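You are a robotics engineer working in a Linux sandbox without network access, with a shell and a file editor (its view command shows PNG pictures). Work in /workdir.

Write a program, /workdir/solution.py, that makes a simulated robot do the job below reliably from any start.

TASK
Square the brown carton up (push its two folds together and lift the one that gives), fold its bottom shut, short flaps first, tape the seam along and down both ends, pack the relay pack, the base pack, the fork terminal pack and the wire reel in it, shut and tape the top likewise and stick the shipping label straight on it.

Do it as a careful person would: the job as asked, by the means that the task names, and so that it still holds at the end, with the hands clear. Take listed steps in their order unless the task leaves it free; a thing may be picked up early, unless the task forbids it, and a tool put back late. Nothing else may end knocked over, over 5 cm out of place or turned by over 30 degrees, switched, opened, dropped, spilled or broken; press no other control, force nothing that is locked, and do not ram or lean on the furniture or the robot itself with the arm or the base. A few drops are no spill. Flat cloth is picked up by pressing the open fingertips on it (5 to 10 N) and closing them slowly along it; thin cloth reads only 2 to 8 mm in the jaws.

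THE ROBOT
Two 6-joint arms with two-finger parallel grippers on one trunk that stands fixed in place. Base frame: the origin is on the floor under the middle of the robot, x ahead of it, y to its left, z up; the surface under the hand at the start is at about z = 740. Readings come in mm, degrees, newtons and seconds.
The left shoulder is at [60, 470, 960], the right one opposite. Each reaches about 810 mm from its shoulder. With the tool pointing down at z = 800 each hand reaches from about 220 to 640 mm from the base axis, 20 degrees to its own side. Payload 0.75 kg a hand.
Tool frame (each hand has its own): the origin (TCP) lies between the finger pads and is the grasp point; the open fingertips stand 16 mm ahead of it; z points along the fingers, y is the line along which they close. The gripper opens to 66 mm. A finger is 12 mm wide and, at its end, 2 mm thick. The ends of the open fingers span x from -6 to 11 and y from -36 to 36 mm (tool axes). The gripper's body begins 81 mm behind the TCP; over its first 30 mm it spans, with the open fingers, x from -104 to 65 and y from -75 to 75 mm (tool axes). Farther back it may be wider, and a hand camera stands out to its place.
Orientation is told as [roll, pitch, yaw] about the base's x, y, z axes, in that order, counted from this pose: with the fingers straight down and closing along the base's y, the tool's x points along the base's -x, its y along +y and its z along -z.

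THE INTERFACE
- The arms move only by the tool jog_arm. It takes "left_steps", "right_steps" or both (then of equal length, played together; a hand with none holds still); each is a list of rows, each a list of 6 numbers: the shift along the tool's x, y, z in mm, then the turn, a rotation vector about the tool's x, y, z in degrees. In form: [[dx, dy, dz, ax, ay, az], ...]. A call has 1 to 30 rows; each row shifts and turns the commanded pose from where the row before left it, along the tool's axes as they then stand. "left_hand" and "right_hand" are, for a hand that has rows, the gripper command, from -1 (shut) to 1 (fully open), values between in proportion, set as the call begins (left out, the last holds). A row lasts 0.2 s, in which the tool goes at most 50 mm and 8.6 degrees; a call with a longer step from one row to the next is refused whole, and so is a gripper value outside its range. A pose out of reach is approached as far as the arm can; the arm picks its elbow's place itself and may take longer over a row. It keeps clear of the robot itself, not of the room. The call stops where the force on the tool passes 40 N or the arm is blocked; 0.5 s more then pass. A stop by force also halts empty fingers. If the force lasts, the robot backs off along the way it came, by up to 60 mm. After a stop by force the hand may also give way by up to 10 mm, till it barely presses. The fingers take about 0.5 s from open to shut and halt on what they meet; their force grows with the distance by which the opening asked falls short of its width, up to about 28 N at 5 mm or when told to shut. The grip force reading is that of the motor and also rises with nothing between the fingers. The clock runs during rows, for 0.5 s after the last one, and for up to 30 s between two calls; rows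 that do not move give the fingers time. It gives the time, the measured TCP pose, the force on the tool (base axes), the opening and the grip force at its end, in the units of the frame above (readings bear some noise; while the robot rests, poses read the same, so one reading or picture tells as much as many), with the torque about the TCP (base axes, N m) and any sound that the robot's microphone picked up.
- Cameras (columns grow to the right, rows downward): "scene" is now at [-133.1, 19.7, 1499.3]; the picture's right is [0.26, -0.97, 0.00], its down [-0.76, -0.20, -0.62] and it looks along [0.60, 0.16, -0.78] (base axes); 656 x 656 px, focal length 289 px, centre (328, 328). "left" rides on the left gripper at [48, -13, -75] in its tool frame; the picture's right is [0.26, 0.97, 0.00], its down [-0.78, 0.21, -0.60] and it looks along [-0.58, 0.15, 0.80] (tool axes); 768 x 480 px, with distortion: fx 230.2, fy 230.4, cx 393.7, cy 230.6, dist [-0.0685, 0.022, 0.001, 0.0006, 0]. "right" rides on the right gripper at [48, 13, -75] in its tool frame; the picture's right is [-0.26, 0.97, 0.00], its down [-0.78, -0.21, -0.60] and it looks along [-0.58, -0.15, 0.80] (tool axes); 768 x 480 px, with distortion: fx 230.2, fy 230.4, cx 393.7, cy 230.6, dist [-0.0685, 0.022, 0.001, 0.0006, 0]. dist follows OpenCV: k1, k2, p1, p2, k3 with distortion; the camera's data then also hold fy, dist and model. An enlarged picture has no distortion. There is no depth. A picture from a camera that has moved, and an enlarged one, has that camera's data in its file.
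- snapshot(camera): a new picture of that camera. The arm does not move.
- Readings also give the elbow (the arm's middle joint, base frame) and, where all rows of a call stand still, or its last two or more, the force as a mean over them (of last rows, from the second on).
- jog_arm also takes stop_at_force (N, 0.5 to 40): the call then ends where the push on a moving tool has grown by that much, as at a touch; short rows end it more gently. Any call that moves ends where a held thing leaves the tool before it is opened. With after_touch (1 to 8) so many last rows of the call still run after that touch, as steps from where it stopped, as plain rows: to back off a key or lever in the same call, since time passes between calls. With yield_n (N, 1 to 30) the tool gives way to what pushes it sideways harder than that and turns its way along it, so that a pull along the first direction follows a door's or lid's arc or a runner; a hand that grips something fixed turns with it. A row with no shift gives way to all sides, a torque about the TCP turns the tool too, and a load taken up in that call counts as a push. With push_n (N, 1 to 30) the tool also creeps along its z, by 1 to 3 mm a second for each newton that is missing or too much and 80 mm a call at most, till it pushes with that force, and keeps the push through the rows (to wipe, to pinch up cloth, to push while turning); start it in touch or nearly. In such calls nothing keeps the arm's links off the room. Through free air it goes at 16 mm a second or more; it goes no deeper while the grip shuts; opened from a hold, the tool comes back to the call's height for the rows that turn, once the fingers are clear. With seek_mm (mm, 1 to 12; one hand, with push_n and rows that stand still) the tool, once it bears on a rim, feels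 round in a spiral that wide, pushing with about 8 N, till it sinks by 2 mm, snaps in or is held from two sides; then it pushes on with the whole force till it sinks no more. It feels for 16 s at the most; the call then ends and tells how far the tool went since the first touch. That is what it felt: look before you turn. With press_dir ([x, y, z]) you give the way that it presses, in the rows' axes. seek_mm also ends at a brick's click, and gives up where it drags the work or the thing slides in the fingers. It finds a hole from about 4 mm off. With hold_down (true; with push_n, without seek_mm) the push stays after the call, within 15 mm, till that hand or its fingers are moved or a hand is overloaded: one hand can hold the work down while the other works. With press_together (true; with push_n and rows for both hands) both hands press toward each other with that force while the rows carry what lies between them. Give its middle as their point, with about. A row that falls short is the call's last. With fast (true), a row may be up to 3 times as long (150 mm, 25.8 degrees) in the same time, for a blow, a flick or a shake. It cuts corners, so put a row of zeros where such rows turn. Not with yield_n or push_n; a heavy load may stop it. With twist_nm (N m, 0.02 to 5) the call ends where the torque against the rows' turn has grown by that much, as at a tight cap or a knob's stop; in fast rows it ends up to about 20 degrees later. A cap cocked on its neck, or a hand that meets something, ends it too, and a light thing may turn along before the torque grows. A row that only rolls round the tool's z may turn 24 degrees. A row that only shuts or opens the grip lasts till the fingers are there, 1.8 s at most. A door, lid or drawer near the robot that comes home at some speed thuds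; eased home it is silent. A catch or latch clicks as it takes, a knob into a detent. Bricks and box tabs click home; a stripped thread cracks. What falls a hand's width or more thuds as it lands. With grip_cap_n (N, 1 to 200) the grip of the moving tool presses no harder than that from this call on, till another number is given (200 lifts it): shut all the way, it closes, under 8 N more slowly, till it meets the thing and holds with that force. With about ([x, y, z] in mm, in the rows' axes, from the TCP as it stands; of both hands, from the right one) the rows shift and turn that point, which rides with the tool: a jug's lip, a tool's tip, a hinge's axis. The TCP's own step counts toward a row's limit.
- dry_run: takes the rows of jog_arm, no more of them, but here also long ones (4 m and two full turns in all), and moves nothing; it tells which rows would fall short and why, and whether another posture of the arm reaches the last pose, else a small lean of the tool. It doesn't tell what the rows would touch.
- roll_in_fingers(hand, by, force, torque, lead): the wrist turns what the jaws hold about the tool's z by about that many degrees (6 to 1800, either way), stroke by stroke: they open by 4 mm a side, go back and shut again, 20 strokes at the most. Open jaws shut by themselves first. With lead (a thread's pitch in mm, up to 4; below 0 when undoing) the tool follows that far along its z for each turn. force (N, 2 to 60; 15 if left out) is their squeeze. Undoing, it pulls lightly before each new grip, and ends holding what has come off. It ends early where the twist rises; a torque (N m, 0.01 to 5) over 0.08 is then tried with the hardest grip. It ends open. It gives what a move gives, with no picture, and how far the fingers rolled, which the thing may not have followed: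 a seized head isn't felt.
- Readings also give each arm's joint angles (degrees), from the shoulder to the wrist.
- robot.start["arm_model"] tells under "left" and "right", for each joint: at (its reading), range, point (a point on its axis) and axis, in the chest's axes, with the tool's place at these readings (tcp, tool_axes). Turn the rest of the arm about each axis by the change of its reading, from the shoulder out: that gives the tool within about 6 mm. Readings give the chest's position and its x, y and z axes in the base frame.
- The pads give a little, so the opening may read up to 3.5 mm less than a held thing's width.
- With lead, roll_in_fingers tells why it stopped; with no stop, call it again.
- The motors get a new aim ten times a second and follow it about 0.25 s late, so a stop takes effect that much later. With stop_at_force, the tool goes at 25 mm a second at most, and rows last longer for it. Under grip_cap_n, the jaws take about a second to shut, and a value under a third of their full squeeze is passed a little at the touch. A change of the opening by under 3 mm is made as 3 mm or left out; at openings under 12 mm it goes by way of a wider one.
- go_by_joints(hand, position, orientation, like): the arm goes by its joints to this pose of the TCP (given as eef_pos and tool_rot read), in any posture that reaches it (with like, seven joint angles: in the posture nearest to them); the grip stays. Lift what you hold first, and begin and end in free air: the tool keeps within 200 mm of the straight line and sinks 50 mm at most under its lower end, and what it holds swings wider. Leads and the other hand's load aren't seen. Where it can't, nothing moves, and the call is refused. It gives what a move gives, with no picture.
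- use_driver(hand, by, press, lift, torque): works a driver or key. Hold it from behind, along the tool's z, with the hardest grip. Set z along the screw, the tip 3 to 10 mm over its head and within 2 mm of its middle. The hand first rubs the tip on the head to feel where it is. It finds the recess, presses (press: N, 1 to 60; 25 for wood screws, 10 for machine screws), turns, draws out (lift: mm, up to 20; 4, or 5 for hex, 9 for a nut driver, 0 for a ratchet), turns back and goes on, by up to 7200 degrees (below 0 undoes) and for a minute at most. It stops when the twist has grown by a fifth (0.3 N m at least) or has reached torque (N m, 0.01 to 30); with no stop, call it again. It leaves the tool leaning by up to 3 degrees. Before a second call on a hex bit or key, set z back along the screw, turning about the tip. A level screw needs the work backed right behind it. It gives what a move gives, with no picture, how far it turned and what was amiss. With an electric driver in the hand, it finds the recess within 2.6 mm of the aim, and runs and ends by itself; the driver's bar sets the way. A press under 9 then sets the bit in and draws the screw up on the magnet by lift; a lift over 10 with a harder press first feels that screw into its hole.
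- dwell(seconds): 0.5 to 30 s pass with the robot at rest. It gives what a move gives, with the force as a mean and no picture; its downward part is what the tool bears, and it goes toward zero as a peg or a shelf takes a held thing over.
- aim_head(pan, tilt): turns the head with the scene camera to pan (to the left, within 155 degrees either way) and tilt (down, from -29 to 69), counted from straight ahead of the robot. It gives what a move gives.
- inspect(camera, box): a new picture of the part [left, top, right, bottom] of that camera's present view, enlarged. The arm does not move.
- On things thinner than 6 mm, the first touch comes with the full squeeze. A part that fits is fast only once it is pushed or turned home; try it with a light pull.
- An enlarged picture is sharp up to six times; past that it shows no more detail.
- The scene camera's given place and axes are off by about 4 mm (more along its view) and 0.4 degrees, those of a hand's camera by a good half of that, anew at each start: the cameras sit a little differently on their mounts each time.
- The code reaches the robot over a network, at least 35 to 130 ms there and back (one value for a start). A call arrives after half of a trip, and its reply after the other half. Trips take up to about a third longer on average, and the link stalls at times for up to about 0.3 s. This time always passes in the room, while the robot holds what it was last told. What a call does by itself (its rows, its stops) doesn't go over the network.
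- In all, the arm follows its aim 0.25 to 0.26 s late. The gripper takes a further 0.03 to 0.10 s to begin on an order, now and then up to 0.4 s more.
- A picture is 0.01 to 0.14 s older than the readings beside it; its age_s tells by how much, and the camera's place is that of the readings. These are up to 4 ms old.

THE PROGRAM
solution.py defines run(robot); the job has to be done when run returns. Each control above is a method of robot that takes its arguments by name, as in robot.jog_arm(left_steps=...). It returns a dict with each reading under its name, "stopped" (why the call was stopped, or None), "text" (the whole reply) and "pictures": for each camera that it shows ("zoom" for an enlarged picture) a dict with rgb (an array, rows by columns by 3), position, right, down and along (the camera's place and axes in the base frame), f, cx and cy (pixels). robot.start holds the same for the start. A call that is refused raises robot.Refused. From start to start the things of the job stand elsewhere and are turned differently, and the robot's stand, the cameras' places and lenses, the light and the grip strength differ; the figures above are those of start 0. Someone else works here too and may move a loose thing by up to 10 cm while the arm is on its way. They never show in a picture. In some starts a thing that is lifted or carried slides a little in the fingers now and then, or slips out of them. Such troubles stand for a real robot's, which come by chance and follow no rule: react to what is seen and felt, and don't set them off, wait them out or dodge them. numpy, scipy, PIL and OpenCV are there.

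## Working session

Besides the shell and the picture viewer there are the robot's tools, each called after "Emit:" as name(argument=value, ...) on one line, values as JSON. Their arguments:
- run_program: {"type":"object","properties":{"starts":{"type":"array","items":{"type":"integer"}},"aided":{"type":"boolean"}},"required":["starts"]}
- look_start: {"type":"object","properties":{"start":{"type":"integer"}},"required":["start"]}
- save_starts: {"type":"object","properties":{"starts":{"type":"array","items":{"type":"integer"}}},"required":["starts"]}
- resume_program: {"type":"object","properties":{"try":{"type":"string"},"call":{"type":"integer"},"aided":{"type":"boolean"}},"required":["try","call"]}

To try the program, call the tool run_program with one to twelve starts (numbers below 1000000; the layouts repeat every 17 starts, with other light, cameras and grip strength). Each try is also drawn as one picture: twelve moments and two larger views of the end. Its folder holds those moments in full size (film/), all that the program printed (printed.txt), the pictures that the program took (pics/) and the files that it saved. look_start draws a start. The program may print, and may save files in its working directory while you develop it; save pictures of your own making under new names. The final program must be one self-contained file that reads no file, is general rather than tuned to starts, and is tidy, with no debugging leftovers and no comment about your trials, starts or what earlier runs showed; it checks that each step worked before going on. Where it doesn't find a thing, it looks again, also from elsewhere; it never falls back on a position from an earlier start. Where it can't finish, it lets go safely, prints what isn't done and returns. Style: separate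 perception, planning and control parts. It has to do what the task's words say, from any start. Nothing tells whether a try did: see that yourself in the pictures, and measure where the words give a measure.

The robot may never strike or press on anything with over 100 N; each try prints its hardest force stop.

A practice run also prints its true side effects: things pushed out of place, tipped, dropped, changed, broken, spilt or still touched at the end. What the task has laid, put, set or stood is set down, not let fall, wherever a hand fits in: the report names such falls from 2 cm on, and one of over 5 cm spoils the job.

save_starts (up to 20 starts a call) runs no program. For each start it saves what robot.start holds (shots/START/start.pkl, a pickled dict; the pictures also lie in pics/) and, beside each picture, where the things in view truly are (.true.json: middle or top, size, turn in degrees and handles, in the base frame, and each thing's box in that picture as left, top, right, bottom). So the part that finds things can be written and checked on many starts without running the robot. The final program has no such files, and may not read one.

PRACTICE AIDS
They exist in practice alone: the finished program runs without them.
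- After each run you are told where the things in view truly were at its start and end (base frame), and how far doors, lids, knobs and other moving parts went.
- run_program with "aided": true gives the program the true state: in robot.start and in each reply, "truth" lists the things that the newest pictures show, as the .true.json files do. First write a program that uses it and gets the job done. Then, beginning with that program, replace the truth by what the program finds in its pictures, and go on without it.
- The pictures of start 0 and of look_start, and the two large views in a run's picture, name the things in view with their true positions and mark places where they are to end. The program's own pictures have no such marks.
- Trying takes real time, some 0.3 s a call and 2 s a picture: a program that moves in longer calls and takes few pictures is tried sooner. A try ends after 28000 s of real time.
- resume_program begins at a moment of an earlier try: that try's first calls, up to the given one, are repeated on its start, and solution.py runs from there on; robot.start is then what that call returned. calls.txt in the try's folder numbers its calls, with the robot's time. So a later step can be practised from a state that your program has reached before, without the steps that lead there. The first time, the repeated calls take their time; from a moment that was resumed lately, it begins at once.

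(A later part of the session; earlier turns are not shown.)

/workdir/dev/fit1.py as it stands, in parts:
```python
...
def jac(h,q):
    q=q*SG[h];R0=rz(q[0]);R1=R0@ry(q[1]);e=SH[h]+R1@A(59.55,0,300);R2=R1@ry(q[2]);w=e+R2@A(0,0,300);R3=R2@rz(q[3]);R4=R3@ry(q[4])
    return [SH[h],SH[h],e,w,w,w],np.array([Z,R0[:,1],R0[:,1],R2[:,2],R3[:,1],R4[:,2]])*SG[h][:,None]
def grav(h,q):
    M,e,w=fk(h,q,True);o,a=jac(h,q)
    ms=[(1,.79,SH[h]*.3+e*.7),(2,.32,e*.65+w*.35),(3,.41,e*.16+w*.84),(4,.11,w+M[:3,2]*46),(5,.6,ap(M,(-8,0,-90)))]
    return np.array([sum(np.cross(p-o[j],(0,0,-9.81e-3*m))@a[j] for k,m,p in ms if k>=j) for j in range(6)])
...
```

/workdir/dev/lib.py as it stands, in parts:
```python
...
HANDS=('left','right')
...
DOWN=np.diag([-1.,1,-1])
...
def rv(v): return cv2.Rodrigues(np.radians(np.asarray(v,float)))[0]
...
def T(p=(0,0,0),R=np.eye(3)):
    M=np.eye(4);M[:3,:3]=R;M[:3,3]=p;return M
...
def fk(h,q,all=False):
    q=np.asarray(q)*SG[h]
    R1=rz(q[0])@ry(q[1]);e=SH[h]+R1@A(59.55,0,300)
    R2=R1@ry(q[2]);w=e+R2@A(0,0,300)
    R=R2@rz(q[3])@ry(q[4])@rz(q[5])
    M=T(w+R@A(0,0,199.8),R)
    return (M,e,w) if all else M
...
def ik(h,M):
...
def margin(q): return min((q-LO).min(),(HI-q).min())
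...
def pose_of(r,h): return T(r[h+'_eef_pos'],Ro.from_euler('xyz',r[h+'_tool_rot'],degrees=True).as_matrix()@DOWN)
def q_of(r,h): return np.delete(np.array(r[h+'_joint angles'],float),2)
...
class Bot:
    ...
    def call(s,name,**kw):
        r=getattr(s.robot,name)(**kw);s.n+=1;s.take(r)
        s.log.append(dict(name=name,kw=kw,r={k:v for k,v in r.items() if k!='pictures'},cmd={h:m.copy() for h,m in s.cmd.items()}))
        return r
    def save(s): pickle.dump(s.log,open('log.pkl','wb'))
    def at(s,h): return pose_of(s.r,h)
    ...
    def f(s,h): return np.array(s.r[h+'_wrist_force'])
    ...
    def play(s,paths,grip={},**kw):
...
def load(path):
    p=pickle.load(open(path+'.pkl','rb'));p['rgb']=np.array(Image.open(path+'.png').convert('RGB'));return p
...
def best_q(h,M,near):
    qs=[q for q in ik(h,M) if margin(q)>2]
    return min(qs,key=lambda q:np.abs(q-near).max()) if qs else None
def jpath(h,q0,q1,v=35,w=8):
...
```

Emit:
run_program(starts=[10,3,25], aided=true)

```text
start 10: the program ran to its end; ended at 92 s after 45 calls; force stops 0; side effects: none; picture: runs/058_start10/film.png
truly, at the start (base frame, mm): brown carton middle [475.0, -16.0, 742.0], turned -96.0 degrees; relay pack middle [403.0, 147.0, 759.0], turned -83.0 degrees; brown carton inside top [430.0, -11.0, 818.0], turned -96.0 degrees; base pack middle [348.0, 294.0, 757.0], turned -166.0 degrees; fork terminal pack middle [436.0, 254.0, 755.0], turned -13.0 degrees; wire reel middle [490.0, 353.0, 758.0], turned 61.0 degrees; shipping label middle [575.0, 216.0, 815.0], turned -96.0 degrees; brown carton front bottom flap middle [386.0, -6.0, 742.0], turned to 0.0 degrees (shut 90.0, open 0.0); brown carton left bottom flap middle [394.0, 28.0, 748.0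], turned to 0.0 degrees (shut 90.0, open 0.0); brown carton back bottom flap middle [371.0, -156.0, 751.0], turned to 0.0 degrees (shut 90.0, open 0.0); brown carton left wall middle [479.0, 19.0, 748.0], turned to 2.0 degrees (shut 90.0, open 0.0); brown carton back wall middle [459.0, -165.0, 751.0], turned to 178.0 degrees (shut 90.0, open 0.0); label feeder middle [601.0, 214.0, 777.0], turned -96.0 degrees; brown carton left top flap middle [563.0, 10.0, 748.0], turned to 0.0 degrees (shut 90.0, open 0.0); brown carton front top flap middle [563.0, -25.0, 742.0], turned to 0.0 degrees (shut 90.0, open 0.0); brown carton back top flap middle [547.0, -174.0, 751.0], turned to 0.0 degrees (shut 90.0, open 0.0)
truly, at the end (base frame, mm): brown carton middle [475.0, -16.0, 742.0], turned -96.0 degrees; relay pack middle [403.0, 147.0, 759.0], turned -83.0 degrees; brown carton inside top [430.0, -11.0, 818.0], turned -96.0 degrees; base pack middle [348.0, 294.0, 757.0], turned -166.0 degrees; fork terminal pack middle [436.0, 254.0, 755.0], turned -13.0 degrees; wire reel middle [490.0, 353.0, 758.0], turned 61.0 degrees; shipping label middle [575.0, 216.0, 815.0], turned -96.0 degrees; red tape gun middle [472.0, -420.0, 769.0], turned 3.0 degrees; brown carton back wall middle [459.0, -165.0, 751.0], turned to 178.0 degrees (shut 90.0, open 0.0); brown carton back top flap middle [547.0, -174.0, 751.0], turned to 0.0 degrees (shut 90.0, open 0.0); label feeder middle [601.0, 214.0, 777.0], turned -96.0 degrees; brown carton back bottom flap middle [371.0, -156.0, 751.0], turned to 0.0 degrees (shut 90.0, open 0.0); brown carton left bottom flap middle [394.0, 28.0, 748.0], turned to 0.0 degrees (shut 90.0, open 0.0); carton leaflet middle [806.0, -216.0, 873.0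], turned -85.0 degrees
truly, parts that move: brown carton front bottom flap turns from 90 (shut) to 0 (open) degrees: 0 at the start, 0 to 0 on the way, 0 at the end; brown carton left bottom flap turns from 90 (shut) to 0 (open) degrees: 0 at the start, 0 to 0 on the way, 0 at the end; brown carton back bottom flap turns from 90 (shut) to 0 (open) degrees: 0 at the start, 0 to 0 on the way, 0 at the end; brown carton left wall turns from 90 (shut) to 0 (open) degrees: 2 at the start, 2 to 2 on the way, 2 at the end; brown carton back wall turns from 90 (shut) to 0 (open) degrees: 178 at the start, 178 to 178 on the way, 178 at the end; brown carton left top flap turns from 90 (shut) to 0 (open) degrees: 0 at the start, 0 to 0 on the way, 0 at the end; brown carton front top flap turns from 90 (shut) to 0 (open) degrees: 0 at the start, 0 to 0 on the way, 0 at the end; brown carton back top flap turns from 90 (shut) to 0 (open) degrees: 0 at the start, 0 to 0 on the way, 0 at the end
every row is in reach
stopped in row 2 (left hand): the force on the tool changed by as much as was asked; the commanded pose now lies on the row's line, as far along as the tool got 91.0 90.0
clock: 92.0
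left_eef_pos: [343.4, 408.4, 957.6]
left_tool_rot: [31.6, 22.4, 51.4]
left_wrist_force: [5.8, -1.0, 1.8]
left_moment: [-0.06, 0.13, -0.07]
left_opening: 66.0
left_grasp_force: 0.0
left_joint angles: [10.6, 15.4, 0.0, 97.9, 2.5, 104.7, 55.4]
left_elbow: [194.9, 445.0, 1232.9]
right_eef_pos: [455.3, -343.5, 1067.8]
right_tool_rot: [-13.1, 13.6, 52.5]
right_wrist_force: [-2.0, -0.7, -0.8]
right_moment: [0.0, -0.17, 0.02]
right_opening: 66.0
right_grasp_force: 0.0
right_joint angles: [26.2, 14.4, 0.0, 71.6, -18.1, 99.9, -30.1]
right_elbow: [179.2, -412.0, 1235.9]
left joints allow a turn about the tool's z of: [230.0, -120.0]
chest position: [0.0, 0.1, 960.0]
chest axes: [[1.0, 0.0, 0.0], [0.0, 1.0, 0.0], [0.0, 0.0, 1.0]]
head pan, tilt: [1.0, 41.9]
stopped in row 1 (left hand): the force on the tool changed by as much as was asked; the commanded pose now lies on the row's line, as far along as the tool got

start 3: the program ran to its end; ended at 93 s after 45 calls; force stops 0; side effects: none; picture: runs/058_start3/film.png
truly, at the start (base frame, mm): brown carton middle [380.0, -163.0, 742.0], turned -78.0 degrees; relay pack middle [371.0, 99.0, 759.0], turned 137.0 degrees; brown carton inside top [336.0, -173.0, 818.0], turned -78.0 degrees; base pack middle [404.0, 235.0, 757.0], turned -19.0 degrees; fork terminal pack middle [476.0, 25.0, 755.0], turned -6.0 degrees; wire reel middle [504.0, 302.0, 758.0], turned -151.0 degrees; shipping label middle [600.0, 140.0, 815.0], turned -70.0 degrees; brown carton left bottom flap middle [289.0, -147.0, 748.0], turned to 0.0 degrees (shut 90.0, open 0.0); brown carton left wall middle [373.0, -129.0, 748.0], turned to 2.0 degrees (shut 90.0, open 0.0); brown carton front bottom flap middle [293.0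, -182.0, 742.0], turned to 0.0 degrees (shut 90.0, open 0.0); brown carton left top flap middle [456.0, -111.0, 748.0], turned to 0.0 degrees (shut 90.0, open 0.0); brown carton front top flap middle [467.0, -145.0, 742.0], turned to 0.0 degrees (shut 90.0, open 0.0); brown carton back bottom flap middle [324.0, -328.0, 751.0], turned to 0.0 degrees (shut 90.0, open 0.0); brown carton back wall middle [411.0, -310.0, 751.0], turned to 178.0 degrees (shut 90.0, open 0.0); brown carton back top flap middle [498.0, -292.0, 751.0], turned to 0.0 degrees (shut 90.0, open 0.0); label feeder middle [624.0, 149.0, 777.0], turned -70.0 degrees
truly, at the end (base frame, mm): brown carton middle [380.0, -163.0, 742.0], turned -78.0 degrees; relay pack middle [371.0, 99.0, 759.0], turned 137.0 degrees; brown carton inside top [336.0, -173.0, 818.0], turned -78.0 degrees; base pack middle [404.0, 235.0, 757.0], turned -19.0 degrees; fork terminal pack middle [476.0, 25.0, 755.0], turned -6.0 degrees; wire reel middle [504.0, 302.0, 758.0], turned -151.0 degrees; shipping label middle [600.0, 140.0, 815.0], turned -70.0 degrees; brown carton back wall middle [411.0, -310.0, 751.0], turned to 178.0 degrees (shut 90.0, open 0.0); brown carton back top flap middle [498.0, -292.0, 751.0], turned to 0.0 degrees (shut 90.0, open 0.0); brown carton back bottom flap middle [324.0, -328.0, 751.0], turned to 0.0 degrees (shut 90.0, open 0.0); red tape gun middle [538.0, -515.0, 769.0], turned -8.0 degrees; brown carton front top flap middle [467.0, -145.0, 742.0], turned to 0.0 degrees (shut 90.0, open 0.0); brown carton left wall middle [373.0, -129.0, 748.0], turned to 2.0 degrees (shut 90.0, open 0.0); brown carton left top flap middle [456.0, -111.0, 748.0], turned to 0.0 degrees (shut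 90.0, open 0.0); brown carton front bottom flap middle [293.0, -182.0, 742.0], turned to 0.0 degrees (shut 90.0, open 0.0); brown carton left bottom flap middle [289.0, -147.0, 748.0], turned to 0.0 degrees (shut 90.0, open 0.0)
truly, parts that move: brown carton left bottom flap turns from 90 (shut) to 0 (open) degrees: 0 at the start, 0 to 0 on the way, 0 at the end; brown carton left wall turns from 90 (shut) to 0 (open) degrees: 2 at the start, 2 to 2 on the way, 2 at the end; brown carton front bottom flap turns from 90 (shut) to 0 (open) degrees: 0 at the start, 0 to 0 on the way, 0 at the end; brown carton left top flap turns from 90 (shut) to 0 (open) degrees: 0 at the start, 0 to 0 on the way, 0 at the end; brown carton front top flap turns from 90 (shut) to 0 (open) degrees: 0 at the start, 0 to 0 on the way, 0 at the end; brown carton back bottom flap turns from 90 (shut) to 0 (open) degrees: 0 at the start, 0 to 0 on the way, 0 at the end; brown carton back wall turns from 90 (shut) to 0 (open) degrees: 178 at the start, 178 to 178 on the way, 178 at the end; brown carton back top flap turns from 90 (shut) to 0 (open) degrees: 0 at the start, 0 to 0 on the way, 0 at the end
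every row is in reach
stopped in row 2 (left hand): the force on the tool changed by as much as was asked; the commanded pose now lies on the row's line, as far along as the tool got 92.0 90.9
clock: 93.0
left_eef_pos: [341.6, 408.8, 957.5]
left_tool_rot: [31.6, 23.1, 51.3]
left_wrist_force: [2.0, 0.4, 1.0]
left_moment: [-0.03, 0.1, -0.05]
left_opening: 66.0
left_grasp_force: 0.0
left_joint angles: [10.5, 15.3, 0.0, 98.1, 2.8, 104.8, 54.9]
left_elbow: [195.0, 444.8, 1234.1]
right_eef_pos: [455.5, -342.9, 1070.5]
right_tool_rot: [-13.2, 13.6, 52.4]
right_wrist_force: [-1.4, -1.7, -0.5]
right_moment: [0.03, -0.11, 0.0]
right_opening: 66.0
right_grasp_force: 0.1
right_joint angles: [26.3, 14.5, 0.0, 70.9, -18.1, 100.4, -30.2]
right_elbow: [179.0, -410.9, 1234.9]
left joints allow a turn about the tool's z of: [230.0, -120.0]
chest position: [-0.3, -0.1, 960.0]
chest axes: [[1.0, 0.0, 0.0], [0.0, 1.0, 0.0], [0.0, 0.0, 1.0]]
head pan, tilt: [-1.8, 52.9]
stopped in row 1 (left hand): the force on the tool changed by as much as was asked; the commanded pose now lies on the row's line, as far along as the tool got

start 25: the program ran to its end; ended at 96 s after 45 calls; force stops 0; side effects: none; picture: runs/058_start25/film.png
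truly, at the start (base frame, mm): brown carton middle [481.0, -288.0, 742.0], turned -61.0 degrees; relay pack middle [367.0, -64.0, 759.0], turned -46.0 degrees; brown carton inside top [442.0, -309.0, 818.0], turned -61.0 degrees; base pack middle [334.0, 59.0, 757.0], turned 152.0 degrees; fork terminal pack middle [491.0, -82.0, 755.0], turned -110.0 degrees; wire reel middle [426.0, 81.0, 758.0], turned -173.0 degrees; shipping label middle [606.0, -61.0, 815.0], turned -92.0 degrees; brown carton front bottom flap middle [403.0, -331.0, 742.0], turned to 0.0 degrees (shut 90.0, open 0.0); brown carton back bottom flap middle [475.0, -462.0, 751.0], turned to 0.0 degrees (shut 90.0, open 0.0); brown carton left bottom flap middle [390.0, -298.0, 748.0], turned to 0.0 degrees (shut 90.0, open 0.0); brown carton back wall middle [553.0, -419.0, 751.0], turned to 178.0 degrees (shut 90.0, open 0.0); brown carton left wall middle [464.0, -257.0, 748.0], turned to 2.0 degrees (shut 90.0, open 0.0); label feeder middle [632.0, -62.0, 777.0], turned -92.0 degrees; brown carton left top flap middle [539.0, -216.0, 748.0], turned to 0.0 degrees (shut 90.0, open 0.0); brown carton front top flap middle [559.0, -245.0, 742.0], turned to 0.0 degrees (shut 90.0, open 0.0); brown carton back top flap middle [631.0, -377.0, 751.0], turned to -0.0 degrees (shut 90.0, open 0.0)
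truly, at the end (base frame, mm): brown carton middle [481.0, -288.0, 742.0], turned -61.0 degrees; relay pack middle [367.0, -64.0, 759.0], turned -46.0 degrees; brown carton inside top [442.0, -309.0, 818.0], turned -61.0 degrees; base pack middle [334.0, 59.0, 757.0], turned 152.0 degrees; fork terminal pack middle [491.0, -82.0, 755.0], turned -110.0 degrees; wire reel middle [426.0, 81.0, 758.0], turned -173.0 degrees; shipping label middle [606.0, -61.0, 815.0], turned -92.0 degrees; brown carton left bottom flap middle [390.0, -298.0, 748.0], turned to 0.0 degrees (shut 90.0, open 0.0); brown carton front bottom flap middle [403.0, -331.0, 742.0], turned to 0.0 degrees (shut 90.0, open 0.0); brown carton left wall middle [464.0, -257.0, 748.0], turned to 2.0 degrees (shut 90.0, open 0.0); brown carton back bottom flap middle [475.0, -462.0, 751.0], turned to 0.0 degrees (shut 90.0, open 0.0); brown carton back wall middle [553.0, -419.0, 751.0], turned to 178.0 degrees (shut 90.0, open 0.0); brown carton left top flap middle [539.0, -216.0, 748.0], turned to 0.0 degrees (shut 90.0, open 0.0); brown carton front top flap middle [559.0, -245.0, 742.0], turned to 0.0 degrees (shut 90.0, open 0.0); brown carton back top flap middle [631.0, -377.0, 751.0], turned to -0.0 degrees (shut 90.0, open 0.0); red tape gun middle [510.0, -655.0, 769.0], turned 13.0 degrees
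truly, parts that move: brown carton front bottom flap turns from 90 (shut) to 0 (open) degrees: 0 at the start, 0 to 0 on the way, 0 at the end; brown carton back bottom flap turns from 90 (shut) to 0 (open) degrees: 0 at the start, 0 to 0 on the way, 0 at the end; brown carton left bottom flap turns from 90 (shut) to 0 (open) degrees: 0 at the start, 0 to 0 on the way, 0 at the end; brown carton back wall turns from 90 (shut) to 0 (open) degrees: 178 at the start, 178 to 178 on the way, 178 at the end; brown carton left wall turns from 90 (shut) to 0 (open) degrees: 2 at the start, 2 to 2 on the way, 2 at the end; brown carton left top flap turns from 90 (shut) to 0 (open) degrees: 0 at the start, 0 to 0 on the way, 0 at the end; brown carton front top flap turns from 90 (shut) to 0 (open) degrees: 0 at the start, 0 to 0 on the way, 0 at the end; brown carton back top flap turns from 90 (shut) to 0 (open) degrees: -0 at the start, -0 to -0 on the way, -0 at the end
every row is in reach
stopped in row 2 (left hand): the force on the tool changed by as much as was asked; the commanded pose now lies on the row's line, as far along as the tool got 95.0 93.8
clock: 96.0
left_eef_pos: [341.5, 409.0, 956.6]
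left_tool_rot: [31.1, 23.0, 51.1]
left_wrist_force: [4.2, -0.1, 1.9]
left_moment: [0.05, 0.16, -0.04]
left_opening: 66.0
left_grasp_force: 0.0
left_joint angles: [10.4, 15.1, 0.0, 98.5, 2.8, 104.3, 54.7]
left_elbow: [192.9, 445.9, 1234.0]
right_eef_pos: [455.9, -341.4, 1069.1]
right_tool_rot: [-13.8, 14.5, 52.2]
right_wrist_force: [-1.4, -1.3, -1.2]
right_moment: [0.1, -0.09, 0.07]
right_opening: 66.0
right_grasp_force: 0.1
right_joint angles: [26.8, 15.2, 0.0, 70.4, -19.0, 101.0, -29.7]
right_elbow: [180.9, -408.9, 1233.9]
left joints allow a turn about the tool's z of: [230.0, -120.0]
chest position: [0.1, 0.0, 960.0]
chest axes: [[1.0, 0.0, 0.0], [0.0, 1.0, 0.0], [0.0, 0.0, 1.0]]
head pan, tilt: [-10.6, 51.4]
stopped in row 1 (left hand): the force on the tool changed by as much as was asked; the commanded pose now lies on the row's line, as far along as the tool got
```

```bash
cd /workdir; cat > dev/t.py <<'E'
import sys;sys.path.insert(0,'/workdir/dev')
from fit1 import *
np.set_printoptions(precision=2)
for run in sorted(glob.glob('/workdir/runs/*/D.pkl')):
  D=pickle.load(open(run,'rb'));print(run)
  for h in HANDS:
    d=[x for x in D if x[0]==h];dq=np.array([x[2]-x[1] for x in d]);e=np.array([x[3]-x[2] for x in d]);g=np.array([grav(h,x[2]) for x in d]);o=[]
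    for j in range(6):
        m=abs(dq[:,j])>4;s=np.sign(dq[m,j]);Xm=np.c_[-s,-s*abs(g[m,j]),g[m,j]] if j in(1,2,3,4) else np.c_[-s]
        c=np.linalg.lstsq(Xm,e[m,j],rcond=None)[0];o.append(f'{c}~{np.std(Xm@c-e[m,j]):.2f}')
    print(h[0],*o)
print(abs(g).min(0),abs(g).max(0))
for j in (1,2):
  print(np.c_[dq[:,j],e[:,j],g[:,j]][:24].T)
E
python3 dev/t.py
```

```text
/workdir/runs/058_start10/D.pkl
l [0.27]~0.18 [0.33 0.02 0.02]~0.19 [-0.09  0.16  0.03]~0.27 [ 0.05  0.71 -0.33]~0.30 [ 0.18 -0.58  0.68]~0.19 [0.3]~0.30
r [0.09]~0.23 [-0.12  0.13 -0.03]~0.27 [-0.01  0.14  0.16]~0.30 [-0.24  1.19  0.37]~0.31 [ 0.13 -0.22 -0.63]~0.20 [0.49]~0.43
/workdir/runs/058_start25/D.pkl
l [0.12]~0.24 [ 0.34 -0.   -0.07]~0.27 [ 0.8  -0.08  0.13]~0.24 [0.04 0.41 1.27]~0.43 [ 0.17 -0.58  0.77]~0.25 [0.41]~0.31
r [0.19]~0.15 [0.11 0.09 0.08]~0.19 [-0.97  0.41 -0.01]~0.23 [ 0.29 -0.99  0.77]~0.22 [ 0.12  1.   -0.39]~0.23 [0.45]~0.24
/workdir/runs/058_start3/D.pkl
l [0.15]~0.27 [ 0.9  -0.12 -0.05]~0.20 [-0.58  0.35  0.11]~0.26 [ 0.15 -0.05  1.15]~0.39 [ 0.09 -0.33  0.59]~0.27 [0.28]~0.40
r [0.08]~0.27 [-0.24  0.13  0.04]~0.20 [ 1.51 -0.32  0.08]~0.36 [0.05 0.3  0.49]~0.39 [ 0.15  0.73 -1.04]~0.25 [0.52]~0.44
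[0.   2.09 2.87 0.01 0.01 0.  ] [0.   7.19 3.71 0.36 0.32 0.03]
[[-27.64   0.    21.95   0.17 -30.15  54.2   -2.62 -37.51   0.    36.76   2.04 -16.99   2.75   1.16   5.82   0.   -25.26   1.39 -14.92  15.74  -0.84   4.1    0.    26.7 ]
 [  0.08   0.07  -0.24  -0.14  -0.12  -0.38   1.44   0.51   0.17   0.09  -0.01   0.5   -0.25  -0.17  -0.14  -0.19   0.38  -0.4    0.13  -0.37   0.39  -0.29  -0.21  -0.28]
 [  2.82   2.82   5.32   5.34   2.09   7.19   6.99   3.28   3.28   7.06   7.15   5.48   6.02   6.1    5.99   5.99   3.84   3.89   2.94   4.18   4.21   4.26   4.26   7.04]]
[[ 43.36   0.   -31.81  -0.24  26.72 -61.51   1.95  54.79   0.   -40.18   1.36  23.06  -6.34   0.13  -2.03   0.    28.03   0.61  -6.81  -2.64  -2.44   6.07   0.   -35.01]
 [ -0.17  -0.13   1.14   0.41   0.25   0.35  -1.18  -0.09   0.13  -0.02  -0.85  -0.34   0.84   0.62   0.14   0.23  -0.22  -0.37   0.67   0.6    0.91  -0.55  -0.52   0.78]
 [  3.47   3.47   3.7    3.69   3.55   3.35   3.36   3.29   3.29   3.49   3.41   3.27   3.54   3.51   2.87   2.87   3.2    3.1    3.71   3.31   3.43   3.05   3.05   3.33]]
```

```bash
cd /workdir; cat > solution.py <<'E'
import sys; sys.path.insert(0,'/workdir/dev')
from tp import *
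def run(robot):
    b=Bot(robot);rng=np.random.default_rng(1)
    try:
        q={h:best_q(h,b.cmd[h],b.q(h)) for h in HANDS};D=[]
        def go(n,k=None,rec=True):
            b.play({h:jpath(h,q[h],n[h]) if k is None else [fk(h,q[h]+(n[h]-q[h])*(i+1)/k) for i in range(k)] for h in HANDS})
            m={h:[best_q(h,b.at(h),b.q(h))] for h in HANDS}
            if rec:
              for t in (.5,2):
                b.call('dwell',seconds=t)
                for h in HANDS: m[h].append(best_q(h,b.at(h),b.q(h)))
            for h in HANDS:
                if rec: D.append((h,q[h],n[h],np.array(m[h]),b.f(h)))
                q[h]=n[h]
        for i in range(9):
            n={}
            for h,s in (('left',1),('right',-1)):
                while 1:
                    M=T((rng.uniform(330,600),s*rng.uniform(160,350),rng.uniform(980,1050)),rv(rng.uniform(-35,35,3)*(1,1,2.5))@DOWN);k=ik(h,M)
                    if k and margin(k[0])>20 and k[0][2]>35: n[h]=k[0];break
            go(n,rec=False)
            for a in (4,4,1):
                d={h:rng.choice((-1,1),6)*rng.uniform(.7,1,6)*a for h in HANDS}
                go({h:n[h]+d[h] for h in HANDS},8);go(n,8)
        pickle.dump(D,open('D.pkl','wb'))
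    finally: b.save()
E
```

```text
(no output)
```

Emit:
run_program(starts=[10,20], aided=true)

```text
start 10: the program ran to its end; ended at 344 s after 171 calls; force stops 0; side effects: none; picture: runs/059_start10/film.png
truly, at the start (base frame, mm): brown carton middle [475.0, -16.0, 742.0], turned -96.0 degrees; relay pack middle [403.0, 147.0, 759.0], turned -83.0 degrees; brown carton inside top [430.0, -11.0, 818.0], turned -96.0 degrees; base pack middle [348.0, 294.0, 757.0], turned -166.0 degrees; fork terminal pack middle [436.0, 254.0, 755.0], turned -13.0 degrees; wire reel middle [490.0, 353.0, 758.0], turned 61.0 degrees; shipping label middle [575.0, 216.0, 815.0], turned -96.0 degrees; brown carton front bottom flap middle [386.0, -6.0, 742.0], turned to 0.0 degrees (shut 90.0, open 0.0); brown carton left bottom flap middle [394.0, 28.0, 748.0], turned to 0.0 degrees (shut 90.0, open 0.0); brown carton back bottom flap middle [371.0, -156.0, 751.0], turned to 0.0 degrees (shut 90.0, open 0.0); brown carton left wall middle [479.0, 19.0, 748.0], turned to 2.0 degrees (shut 90.0, open 0.0); brown carton back wall middle [459.0, -165.0, 751.0], turned to 178.0 degrees (shut 90.0, open 0.0); label feeder middle [601.0, 214.0, 777.0], turned -96.0 degrees; brown carton left top flap middle [563.0, 10.0, 748.0], turned to 0.0 degrees (shut 90.0, open 0.0); brown carton front top flap middle [563.0, -25.0, 742.0], turned to 0.0 degrees (shut 90.0, open 0.0); brown carton back top flap middle [547.0, -174.0, 751.0], turned to 0.0 degrees (shut 90.0, open 0.0)
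truly, at the end (base frame, mm): brown carton middle [475.0, -16.0, 742.0], turned -96.0 degrees; relay pack middle [403.0, 147.0, 759.0], turned -83.0 degrees; brown carton inside top [430.0, -11.0, 818.0], turned -96.0 degrees; base pack middle [348.0, 294.0, 757.0], turned -166.0 degrees; fork terminal pack middle [436.0, 254.0, 755.0], turned -13.0 degrees; wire reel middle [490.0, 353.0, 758.0], turned 61.0 degrees; shipping label middle [575.0, 216.0, 815.0], turned -96.0 degrees; label feeder middle [601.0, 214.0, 777.0], turned -96.0 degrees; brown carton back bottom flap middle [371.0, -156.0, 751.0], turned to 0.0 degrees (shut 90.0, open 0.0); brown carton back wall middle [459.0, -165.0, 751.0], turned to 178.0 degrees (shut 90.0, open 0.0); brown carton left wall middle [479.0, 19.0, 748.0], turned to 2.0 degrees (shut 90.0, open 0.0); brown carton back top flap middle [547.0, -174.0, 751.0], turned to 0.0 degrees (shut 90.0, open 0.0); brown carton left bottom flap middle [394.0, 28.0, 748.0], turned to 0.0 degrees (shut 90.0, open 0.0); brown carton left top flap middle [563.0, 10.0, 748.0], turned to 0.0 degrees (shut 90.0, open 0.0); brown carton front bottom flap middle [386.0, -6.0, 742.0], turned to 0.0 degrees (shut 90.0, open 0.0); brown carton front top flap middle [563.0, -25.0, 742.0], turned to 0.0 degrees (shut 90.0, open 0.0)
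truly, parts that move: brown carton front bottom flap turns from 90 (shut) to 0 (open) degrees: 0 at the start, 0 to 0 on the way, 0 at the end; brown carton left bottom flap turns from 90 (shut) to 0 (open) degrees: 0 at the start, 0 to 0 on the way, 0 at the end; brown carton back bottom flap turns from 90 (shut) to 0 (open) degrees: 0 at the start, 0 to 0 on the way, 0 at the end; brown carton left wall turns from 90 (shut) to 0 (open) degrees: 2 at the start, 2 to 2 on the way, 2 at the end; brown carton back wall turns from 90 (shut) to 0 (open) degrees: 178 at the start, 178 to 178 on the way, 178 at the end; brown carton left top flap turns from 90 (shut) to 0 (open) degrees: 0 at the start, 0 to 0 on the way, 0 at the end; brown carton front top flap turns from 90 (shut) to 0 (open) degrees: 0 at the start, 0 to 0 on the way, 0 at the end; brown carton back top flap turns from 90 (shut) to 0 (open) degrees: 0 at the start, 0 to 0 on the way, 0 at the end

start 20: the program ran to its end; ended at 352 s after 171 calls; force stops 0; side effects: none; picture: runs/059_start20/film.png
truly, at the start (base frame, mm): brown carton middle [380.0, -163.0, 742.0], turned -78.0 degrees; relay pack middle [371.0, 99.0, 759.0], turned 137.0 degrees; brown carton inside top [336.0, -173.0, 818.0], turned -78.0 degrees; base pack middle [404.0, 235.0, 757.0], turned -19.0 degrees; fork terminal pack middle [476.0, 25.0, 755.0], turned -6.0 degrees; wire reel middle [504.0, 302.0, 758.0], turned -151.0 degrees; shipping label middle [600.0, 140.0, 815.0], turned -70.0 degrees; brown carton left wall middle [373.0, -129.0, 748.0], turned to 2.0 degrees (shut 90.0, open 0.0); brown carton front bottom flap middle [293.0, -182.0, 742.0], turned to 0.0 degrees (shut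 90.0, open 0.0); brown carton left bottom flap middle [289.0, -147.0, 748.0], turned to 0.0 degrees (shut 90.0, open 0.0); brown carton back wall middle [411.0, -310.0, 751.0], turned to 178.0 degrees (shut 90.0, open 0.0); brown carton back bottom flap middle [324.0, -329.0, 751.0], turned to 0.0 degrees (shut 90.0, open 0.0); brown carton left top flap middle [456.0, -111.0, 748.0], turned to 0.0 degrees (shut 90.0, open 0.0); brown carton front top flap middle [467.0, -145.0, 742.0], turned to 0.0 degrees (shut 90.0, open 0.0); brown carton back top flap middle [498.0, -292.0, 751.0], turned to 0.0 degrees (shut 90.0, open 0.0); label feeder middle [624.0, 149.0, 777.0], turned -70.0 degrees
truly, at the end (base frame, mm): brown carton middle [380.0, -163.0, 742.0], turned -78.0 degrees; relay pack middle [371.0, 99.0, 759.0], turned 137.0 degrees; brown carton inside top [336.0, -173.0, 818.0], turned -78.0 degrees; base pack middle [404.0, 235.0, 757.0], turned -19.0 degrees; fork terminal pack middle [476.0, 25.0, 755.0], turned -6.0 degrees; wire reel middle [504.0, 302.0, 758.0], turned -151.0 degrees; shipping label middle [600.0, 140.0, 815.0], turned -70.0 degrees; label feeder middle [624.0, 149.0, 777.0], turned -70.0 degrees; brown carton left wall middle [373.0, -129.0, 748.0], turned to 2.0 degrees (shut 90.0, open 0.0); brown carton left top flap middle [456.0, -111.0, 748.0], turned to 0.0 degrees (shut 90.0, open 0.0); brown carton front top flap middle [467.0, -145.0, 742.0], turned to 0.0 degrees (shut 90.0, open 0.0); brown carton left bottom flap middle [289.0, -147.0, 748.0], turned to 0.0 degrees (shut 90.0, open 0.0); brown carton front bottom flap middle [293.0, -182.0, 742.0], turned to 0.0 degrees (shut 90.0, open 0.0); brown carton back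 wall middle [411.0, -310.0, 751.0], turned to 178.0 degrees (shut 90.0, open 0.0); brown carton back top flap middle [498.0, -292.0, 751.0], turned to 0.0 degrees (shut 90.0, open 0.0); brown carton back bottom flap middle [324.0, -329.0, 751.0], turned to 0.0 degrees (shut 90.0, open 0.0)
truly, parts that move: brown carton left wall turns from 90 (shut) to 0 (open) degrees: 2 at the start, 2 to 2 on the way, 2 at the end; brown carton front bottom flap turns from 90 (shut) to 0 (open) degrees: 0 at the start, 0 to 0 on the way, 0 at the end; brown carton left bottom flap turns from 90 (shut) to 0 (open) degrees: 0 at the start, 0 to 0 on the way, 0 at the end; brown carton back wall turns from 90 (shut) to 0 (open) degrees: 178 at the start, 178 to 178 on the way, 178 at the end; brown carton back bottom flap turns from 90 (shut) to 0 (open) degrees: 0 at the start, 0 to 0 on the way, 0 at the end; brown carton left top flap turns from 90 (shut) to 0 (open) degrees: 0 at the start, 0 to 0 on the way, 0 at the end; brown carton front top flap turns from 90 (shut) to 0 (open) degrees: 0 at the start, 0 to 0 on the way, 0 at the end; brown carton back top flap turns from 90 (shut) to 0 (open) degrees: 0 at the start, 0 to 0 on the way, 0 at the end
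```

```bash
cd /workdir; cat > dev/t.py <<'E'
import sys;sys.path.insert(0,'/workdir/dev')
from fit1 import *
np.set_printoptions(precision=2)
for run in sorted(glob.glob('/workdir/runs/059*/D.pkl')):
  D=pickle.load(open(run,'rb'));print(run)
  for h in HANDS:
   for k in (0,2):
    d=[x for x in D if x[0]==h];dq=np.array([x[2]-x[1] for x in d]);e=np.array([x[3][k]-x[2] for x in d]);g=np.array([grav(h,x[2]) for x in d]);o=[]
    for j in range(6):
        m=abs(dq[:,j])>2;s=np.sign(dq[m,j]);Xm=np.c_[-s,-s*(abs(g[m,j])-5),g[m,j]] if j==1 else np.c_[-s,g[m,j]] if j in(2,3,4) else np.c_[-s]
        c=np.linalg.lstsq(Xm,e[m,j],rcond=None)[0];o.append(f'{c}~{np.std(Xm@c-e[m,j]):.2f}')
    print(h[0],k,*o)
for j in (0,1,2):
  print(np.c_[dq[:,j],np.array([x[3][:,j]-x[2][j] for x in d]),g[:,j]][:18].T)
E
python3 dev/t.py
```

```text
/workdir/runs/059_start10/D.pkl
l 0 [0.35]~0.15 [0.57 0.09 0.06]~0.21 [ 0.52 -0.  ]~0.26 [0.26 0.03]~0.28 [0.12 0.45]~0.19 [0.25]~0.28
l 2 [0.31]~0.13 [0.5  0.08 0.06]~0.21 [ 0.39 -0.01]~0.26 [ 0.22 -0.06]~0.23 [0.08 0.4 ]~0.19 [0.19]~0.28
r 0 [0.23]~0.17 [ 0.56  0.09 -0.05]~0.25 [0.41 0.21]~0.17 [0.14 1.29]~0.33 [ 0.12 -1.07]~0.25 [0.24]~0.28
r 2 [0.19]~0.17 [ 0.48  0.08 -0.05]~0.24 [0.31 0.21]~0.15 [0.1  1.29]~0.34 [ 0.07 -1.09]~0.24 [0.2]~0.28
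/workdir/runs/059_start20/D.pkl
l 0 [0.33]~0.11 [0.58 0.07 0.04]~0.21 [0.49 0.05]~0.25 [0.2  0.63]~0.34 [0.18 0.36]~0.22 [0.25]~0.26
l 2 [0.28]~0.10 [0.49 0.06 0.03]~0.19 [0.35 0.05]~0.22 [0.12 0.71]~0.36 [0.1  0.33]~0.19 [0.23]~0.27
r 0 [0.22]~0.13 [0.57 0.09 0.03]~0.21 [0.44 0.09]~0.20 [0.18 0.8 ]~0.31 [ 0.08 -0.32]~0.19 [0.31]~0.23
r 2 [0.17]~0.11 [0.5  0.07 0.02]~0.19 [0.33 0.08]~0.19 [0.11 0.76]~0.31 [ 0.07 -0.2 ]~0.18 [0.27]~0.24
[[ 3.42 -3.42  2.98 -2.98 -0.76  0.76 -3.64  3.64 -3.97  3.97  0.99 -0.99 -3.7   3.7  -2.95  2.95  0.71 -0.71]
 [-0.27  0.04 -0.23  0.15  0.42 -0.34  0.02 -0.29 -0.08 -0.3  -0.44 -0.07  0.12 -0.4   0.13 -0.29 -0.3   0.06]
 [-0.26  0.03 -0.21  0.12  0.37 -0.31 -0.03 -0.32 -0.04 -0.32 -0.42 -0.1   0.05 -0.39  0.1  -0.31 -0.32  0.07]
 [-0.2   0.01 -0.13  0.16  0.35 -0.29 -0.06 -0.27 -0.05 -0.3  -0.43 -0.1   0.03 -0.35  0.1  -0.32 -0.27  0.05]
 [ 0.    0.    0.    0.    0.    0.    0.    0.    0.    0.    0.    0.    0.    0.    0.    0.    0.    0.  ]]
[[-2.94  2.94  3.78 -3.78  0.89 -0.89 -2.95  2.95 -3.73  3.73  0.82 -0.82 -3.33  3.33 -3.07  3.07  0.76 -0.76]
 [ 0.65 -0.69 -0.77  0.36 -0.54  0.36  0.73 -0.4   0.29 -0.47 -0.26  0.56  0.83 -0.45  0.83 -0.39 -0.34  0.48]
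 [ 0.63 -0.66 -0.78  0.3  -0.57  0.33  0.68 -0.41  0.27 -0.48 -0.27  0.51  0.79 -0.42  0.74 -0.32 -0.35  0.44]
 [ 0.64 -0.6  -0.71  0.29 -0.53  0.26  0.61 -0.4   0.21 -0.41 -0.22  0.52  0.78 -0.4   0.73 -0.37 -0.33  0.49]
 [ 4.08  4.36  4.48  4.36  4.44  4.36  4.22  4.58  4.15  4.58  4.61  4.58  5.98  6.32  6.07  6.32  6.39  6.32]]
[[ 3.55 -3.55  3.62 -3.62 -0.94  0.94  3.25 -3.25  3.75 -3.75  0.79 -0.79  3.05 -3.05 -3.47  3.47 -0.9   0.9 ]
 [-0.43  0.99  0.01  0.79  0.78 -0.23 -0.13  0.73  0.19  0.73 -0.16  0.58 -0.11  0.89  0.87 -0.23  0.65 -0.04]
 [-0.42  0.92  0.1   0.79  0.78 -0.1  -0.07  0.75  0.17  0.72 -0.14  0.6  -0.03  0.81  0.89 -0.28  0.64  0.05]
 [-0.38  0.77  0.09  0.73  0.67 -0.01  0.01  0.69  0.25  0.56 -0.17  0.49 -0.02  0.75  0.73 -0.1   0.57  0.  ]
 [ 3.55  3.53  3.25  3.53  3.52  3.53  3.31  3.37  3.32  3.37  3.32  3.37  3.53  3.57  3.6   3.57  3.56  3.57]]
```

```bash
cd /workdir; cat > dev/t.py <<'E'
import sys;sys.path.insert(0,'/workdir/dev')
from fit1 import *
np.set_printoptions(precision=2)
for run in ('053_start10','018_start15','012_start3','059_start20'):
  log=pickle.load(open(f'/workdir/runs/{run}/log.pkl','rb'))
  for h in HANDS:
    E=[];W=[];G=[]
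    for e in log:
        r=e['r']
        if e['name']!='jog_arm' or r['stopped'] or 'out of reach' in r['text']: continue
        M=pose_of(r,h);q=best_q(h,M,q_of(r,h))
        if q is None or abs(q[4])<15: continue
        c=best_q(h,e['cmd'][h],q)
        if c is None: continue
        o,a=jac(h,q);F=A(*r[h+'_wrist_force']);Mo=A(*r[h+'_moment'])
        W.append([(np.cross((M[:3,3]-o[j])/1000,F)+Mo)@a[j] for j in range(6)]);E.append(q-c);G.append(grav(h,q))
    E,W,G=map(np.array,(E,W,G));o=[]
    for j in range(6):
        Xm=np.c_[np.radians(E[:,j]),G[:,j]];c=np.linalg.lstsq(Xm,W[:,j],rcond=1e-6)[0];o.append(f'{c[0]:.0f},{c[1]:.2f}~{np.std(Xm@c-W[:,j]):.2f}/{np.std(W[:,j]):.2f}')
    print(run,h[0],len(E),*o)
E
python3 dev/t.py; python3 - <<'E'
import pickle
for run in ('006_start10','018_start15'):
  print(open(f'/workdir/runs/{run}/printed.txt').read()[:2200])
E
```

```text
053_start10 l 135 38,0.00~1.10/1.46 190,-0.39~3.18/4.54 184,-0.64~1.71/3.05 50,-0.71~0.50/1.35 29,-3.93~1.37/1.36 28,4.84~0.17/0.27
053_start10 r 135 94,0.00~0.86/2.19 116,-0.28~2.30/3.55 146,-0.20~1.64/2.62 17,0.44~0.55/0.60 45,-0.08~1.47/1.53 14,-2.72~0.23/0.30
018_start15 l 8 -43,0.00~0.64/0.60 8,0.08~0.28/0.27 -290,-0.13~1.84/1.94 40,-0.96~0.08/0.19 504,1.40~0.62/1.48 8,630.73~0.03/0.05
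018_start15 r 8 23,0.00~0.46/0.63 81,0.14~0.48/0.75 175,-0.42~0.61/1.45 -9,1.24~0.23/0.22 -102,2.51~0.83/1.09 -0,-2.20~0.06/0.07
012_start3 l 35 -35,0.00~0.20/0.20 -172,-0.06~0.23/0.25 247,-0.30~0.26/0.32 62,2.27~0.09/0.09 -82,-24.04~0.16/0.16 4,-1.44~0.02/0.02
012_start3 r 30 -5,0.00~0.35/0.35 164,-0.13~0.93/2.55 139,-0.26~0.92/1.53 -4,1.45~0.16/0.18 20,0.36~0.45/0.48 3,-8.89~0.07/0.07
059_start20 l 63 39,0.00~0.72/0.76 43,0.04~1.18/1.27 224,-0.18~1.54/2.60 1,0.18~0.28/0.29 76,0.10~1.65/1.69 9,1.09~0.07/0.11
059_start20 r 63 36,0.00~0.40/0.45 53,0.05~1.00/1.12 238,-0.29~1.25/2.29 4,0.20~0.26/0.27 21,0.04~1.36/1.36 8,2.27~0.08/0.11
#1 on t4 r p[465.7 -90.7 773.2] e[-0.2  4.3  7.9] re[ 0.8 -0.3  0. ] F[-2.3 -0.9  6.5] o65.8  
#2 press t5 r p[467.7 -89.2 772.5] e[ 1.8  5.8 19.2] re[ 1.3 -0.8 -0.1] F[-9.1 -7.8 17.4] o65.3  
#3 drag t8 r p[436.9 -83.1 773.7] e[26.9 -3.3 20.4] re[ 2.4 -2.  -2.9] F[12.4  3.5 12. ] o65.1  
   carton C[449.0, -10.0, 742.0] y-96.0 t0 fbf=0 ftf=0 kbf=0 ktf=0 kw=178 lbf=0 ltf=0 lw=2
#7 above t22 l p[450.  121.4 766.8] e[ 0.6 -4.4 10.5] re[-0.5 -0.5 -0.6] F[-13.7   7.2  14.7] o40.0  
#7 above t22 r p[ 397.4 -296.2  765.9] e[0.3 4.1 4.1] re[ 1.2 -0.3  0.2] F[-1.   0.6  4.7] o40.0  
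#8 in t24 l p[457.7 109.8 759.9] e[11.6 10.8  8.6] re[-0.5 -0.4  0.9] F[-11.2  12.3  12.4] o39.3  
#8 in t24 r p[ 406.9 -284.6  756.9] e[  6.3 -13.1   3.1] re[ 0.8 -0.4 -1.9] F[ -7.3 -13.1   9.9] o40.0  
#10 up t31 r p[ 406.5 -197.4  881.3] e[-3.6 -2.9 -5.5] re[0.2 0.8 0.1] F[-1.6 -1.7 -3.9] o40.0  
   carton C[434.0, -17.0, 742.0] y-97.0 t0 fbf=0 ftf=0 kbf=0 ktf=0 kw=178 lbf=0 ltf=0 lw=2
   carton C[434.0, -17.0, 742.0] y-97.0 t0 fbf=0 kbf=0 ktf=0 kw=178 lbf=0 ltf=0 lw=2
[array([ 73.9,  45.8,  97.7, -94.8,  29.9, 126.8]), array([ 73.9,  45.8,  97.7,  85.2, -29.9, -53.2])]
#14 pin t41 l p[303.8 126.6 834.7] e[ -5.5 152.9  83.9] re[ -0.2   1.4 -22.9] F[ 2.9 -0.6  4.2] o40.0  
#14 pin t41 r p[ 397.9 -306.7  776.5] e[0.1 5.5 2.7] re[ 1.1 -0.5  0.3] F[1.7 1.  3.6] o40.0  

#1 pre t3 l p[396.8 -50.2 875.2] e[-2.7 -1.2  1.4] re[ 0.3 -0.1  0.1] F[-9.5 11.   0.2] o50.0
#1 pre t3 r p[ 397.5 -456.7  871.8] e[-2.   4.6  0.5] re[ 0.5  0.1 -0. ] F[-6.2  3.1  1.4] o18.4
  ! 2 ['stopped in row 10 (right hand): the force on the tool passed its limit at 50 N (the readings are from after the stop); the commanded pose is now the measured one']
#2 down t6 l p[397.3 -48.8 766.4] e[0. 0. 0.] re[0. 0. 0.] F[ 4.9 -5.7 -5.3] o50.0
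#2 down t6 r p[ 414.1 -460.2  795.5] e[0. 0. 0.] re[0. 0. 0.] F[ 5.5 -1.5 -1.2] o18.4
  ! 4 ['stopped in row 11 (right hand): the force on the tool passed its limit at 52 N (the readings are from after the stop); the commanded pose is now the measured one']
#4 in t9 r p[ 423.6 -447.6  791.8] e[0. 0. 0.] re[0. 0. 0.] F[-2.   2.  -0.2] o18.4
   carton C[400.0, -175.0, 742.0] y-90.0 t0 fbf=0 ftf=0 ktf=0 kw=178 lbf=0 ltf=0 lw=2 rbf=-0
  ! 6 ['stopped in row 10 (right hand): the force on the tool passed its limit at 40 N (the readings are from after the stop); the commanded pose is now the measured one']
#6 up t12 r p[ 424.8 -442.5  791.3] e[0. 0. 0.] re[0. 0. 0.] F[ 1.   0.1 -0.9] o18.4
   carton C[400.0, -175.0, 742.0] y-90.0 t0 fbf=0 ftf=0 ktf=0 kw=178 lbf=0 ltf=0 lw=2 rbf=-0
#8 up t18 r p[ 400.2 -348.3  872.2] e[ 0.7 -7.5 -4.3] re[-0.2  0.5 -0.5] F[ 6.4 -0.9 -4.7] o18.4
   carton C[400.0, -175.0, 742.0] y-90.0 t0 fbf=0 ftf=0 kbf=0 ktf=0 kw=178 lbf=0 ltf=0 lw=2 rbf=-0
   carton C[400.0, -175.0, 742.0] y-90.0 t0 fbf=0 ftf=0 kbf=0 ktf=0 kw=178 lw=2 rbf=-0
#11 over t24 r p[ 396.6 -303.4  877.5] e[-2.9 -8.5 -8.1] re[-0.6  1.  -0.7] F[-0.1 -1.2 -6.3] o18.4
   carton C[400.0, -175.0, 742.0] y-90.0 t0 fbf=0 ftf=0 kbf=0 ktf=0 kw=178 lbf=0 ltf=0 lw=2 rbf=-0
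#12 over t27 r p[ 398.6 -256.7  876.2] e[-0.9 -7.9 -2.7] re[-0.3  0.1 -0.6] F[-6.2 -3.8  1.1] o18.4
   carton C[400.0, -175.0, 742.0] y-90.0 t0 fbf=0 ftf=0 kbf=0 ktf=0 kw=178 lbf=0 ltf=0 lw=2 rbf=-0
#13 over t29 r p[ 400.5 -208.5  847.6] e[ 1.  -9.4 -2.1] re[-0.6 -0.1 -0.8] F[-6.7 -4.8  1.7] o18.4
   carton C[400.0, -175.0, 742.0] y-90.0 t0 fbf=0 ftf=0 kbf=0 ktf=0 kw=178 lbf=0 ltf=0 lw=2 rbf=-0
#16 back t37 r p[ 395.6 -408.   938.2] e[-3.9 -1.7 -6.6] re[ 0.   0.9 -0.4] F[ 0.4  1.4 -
```

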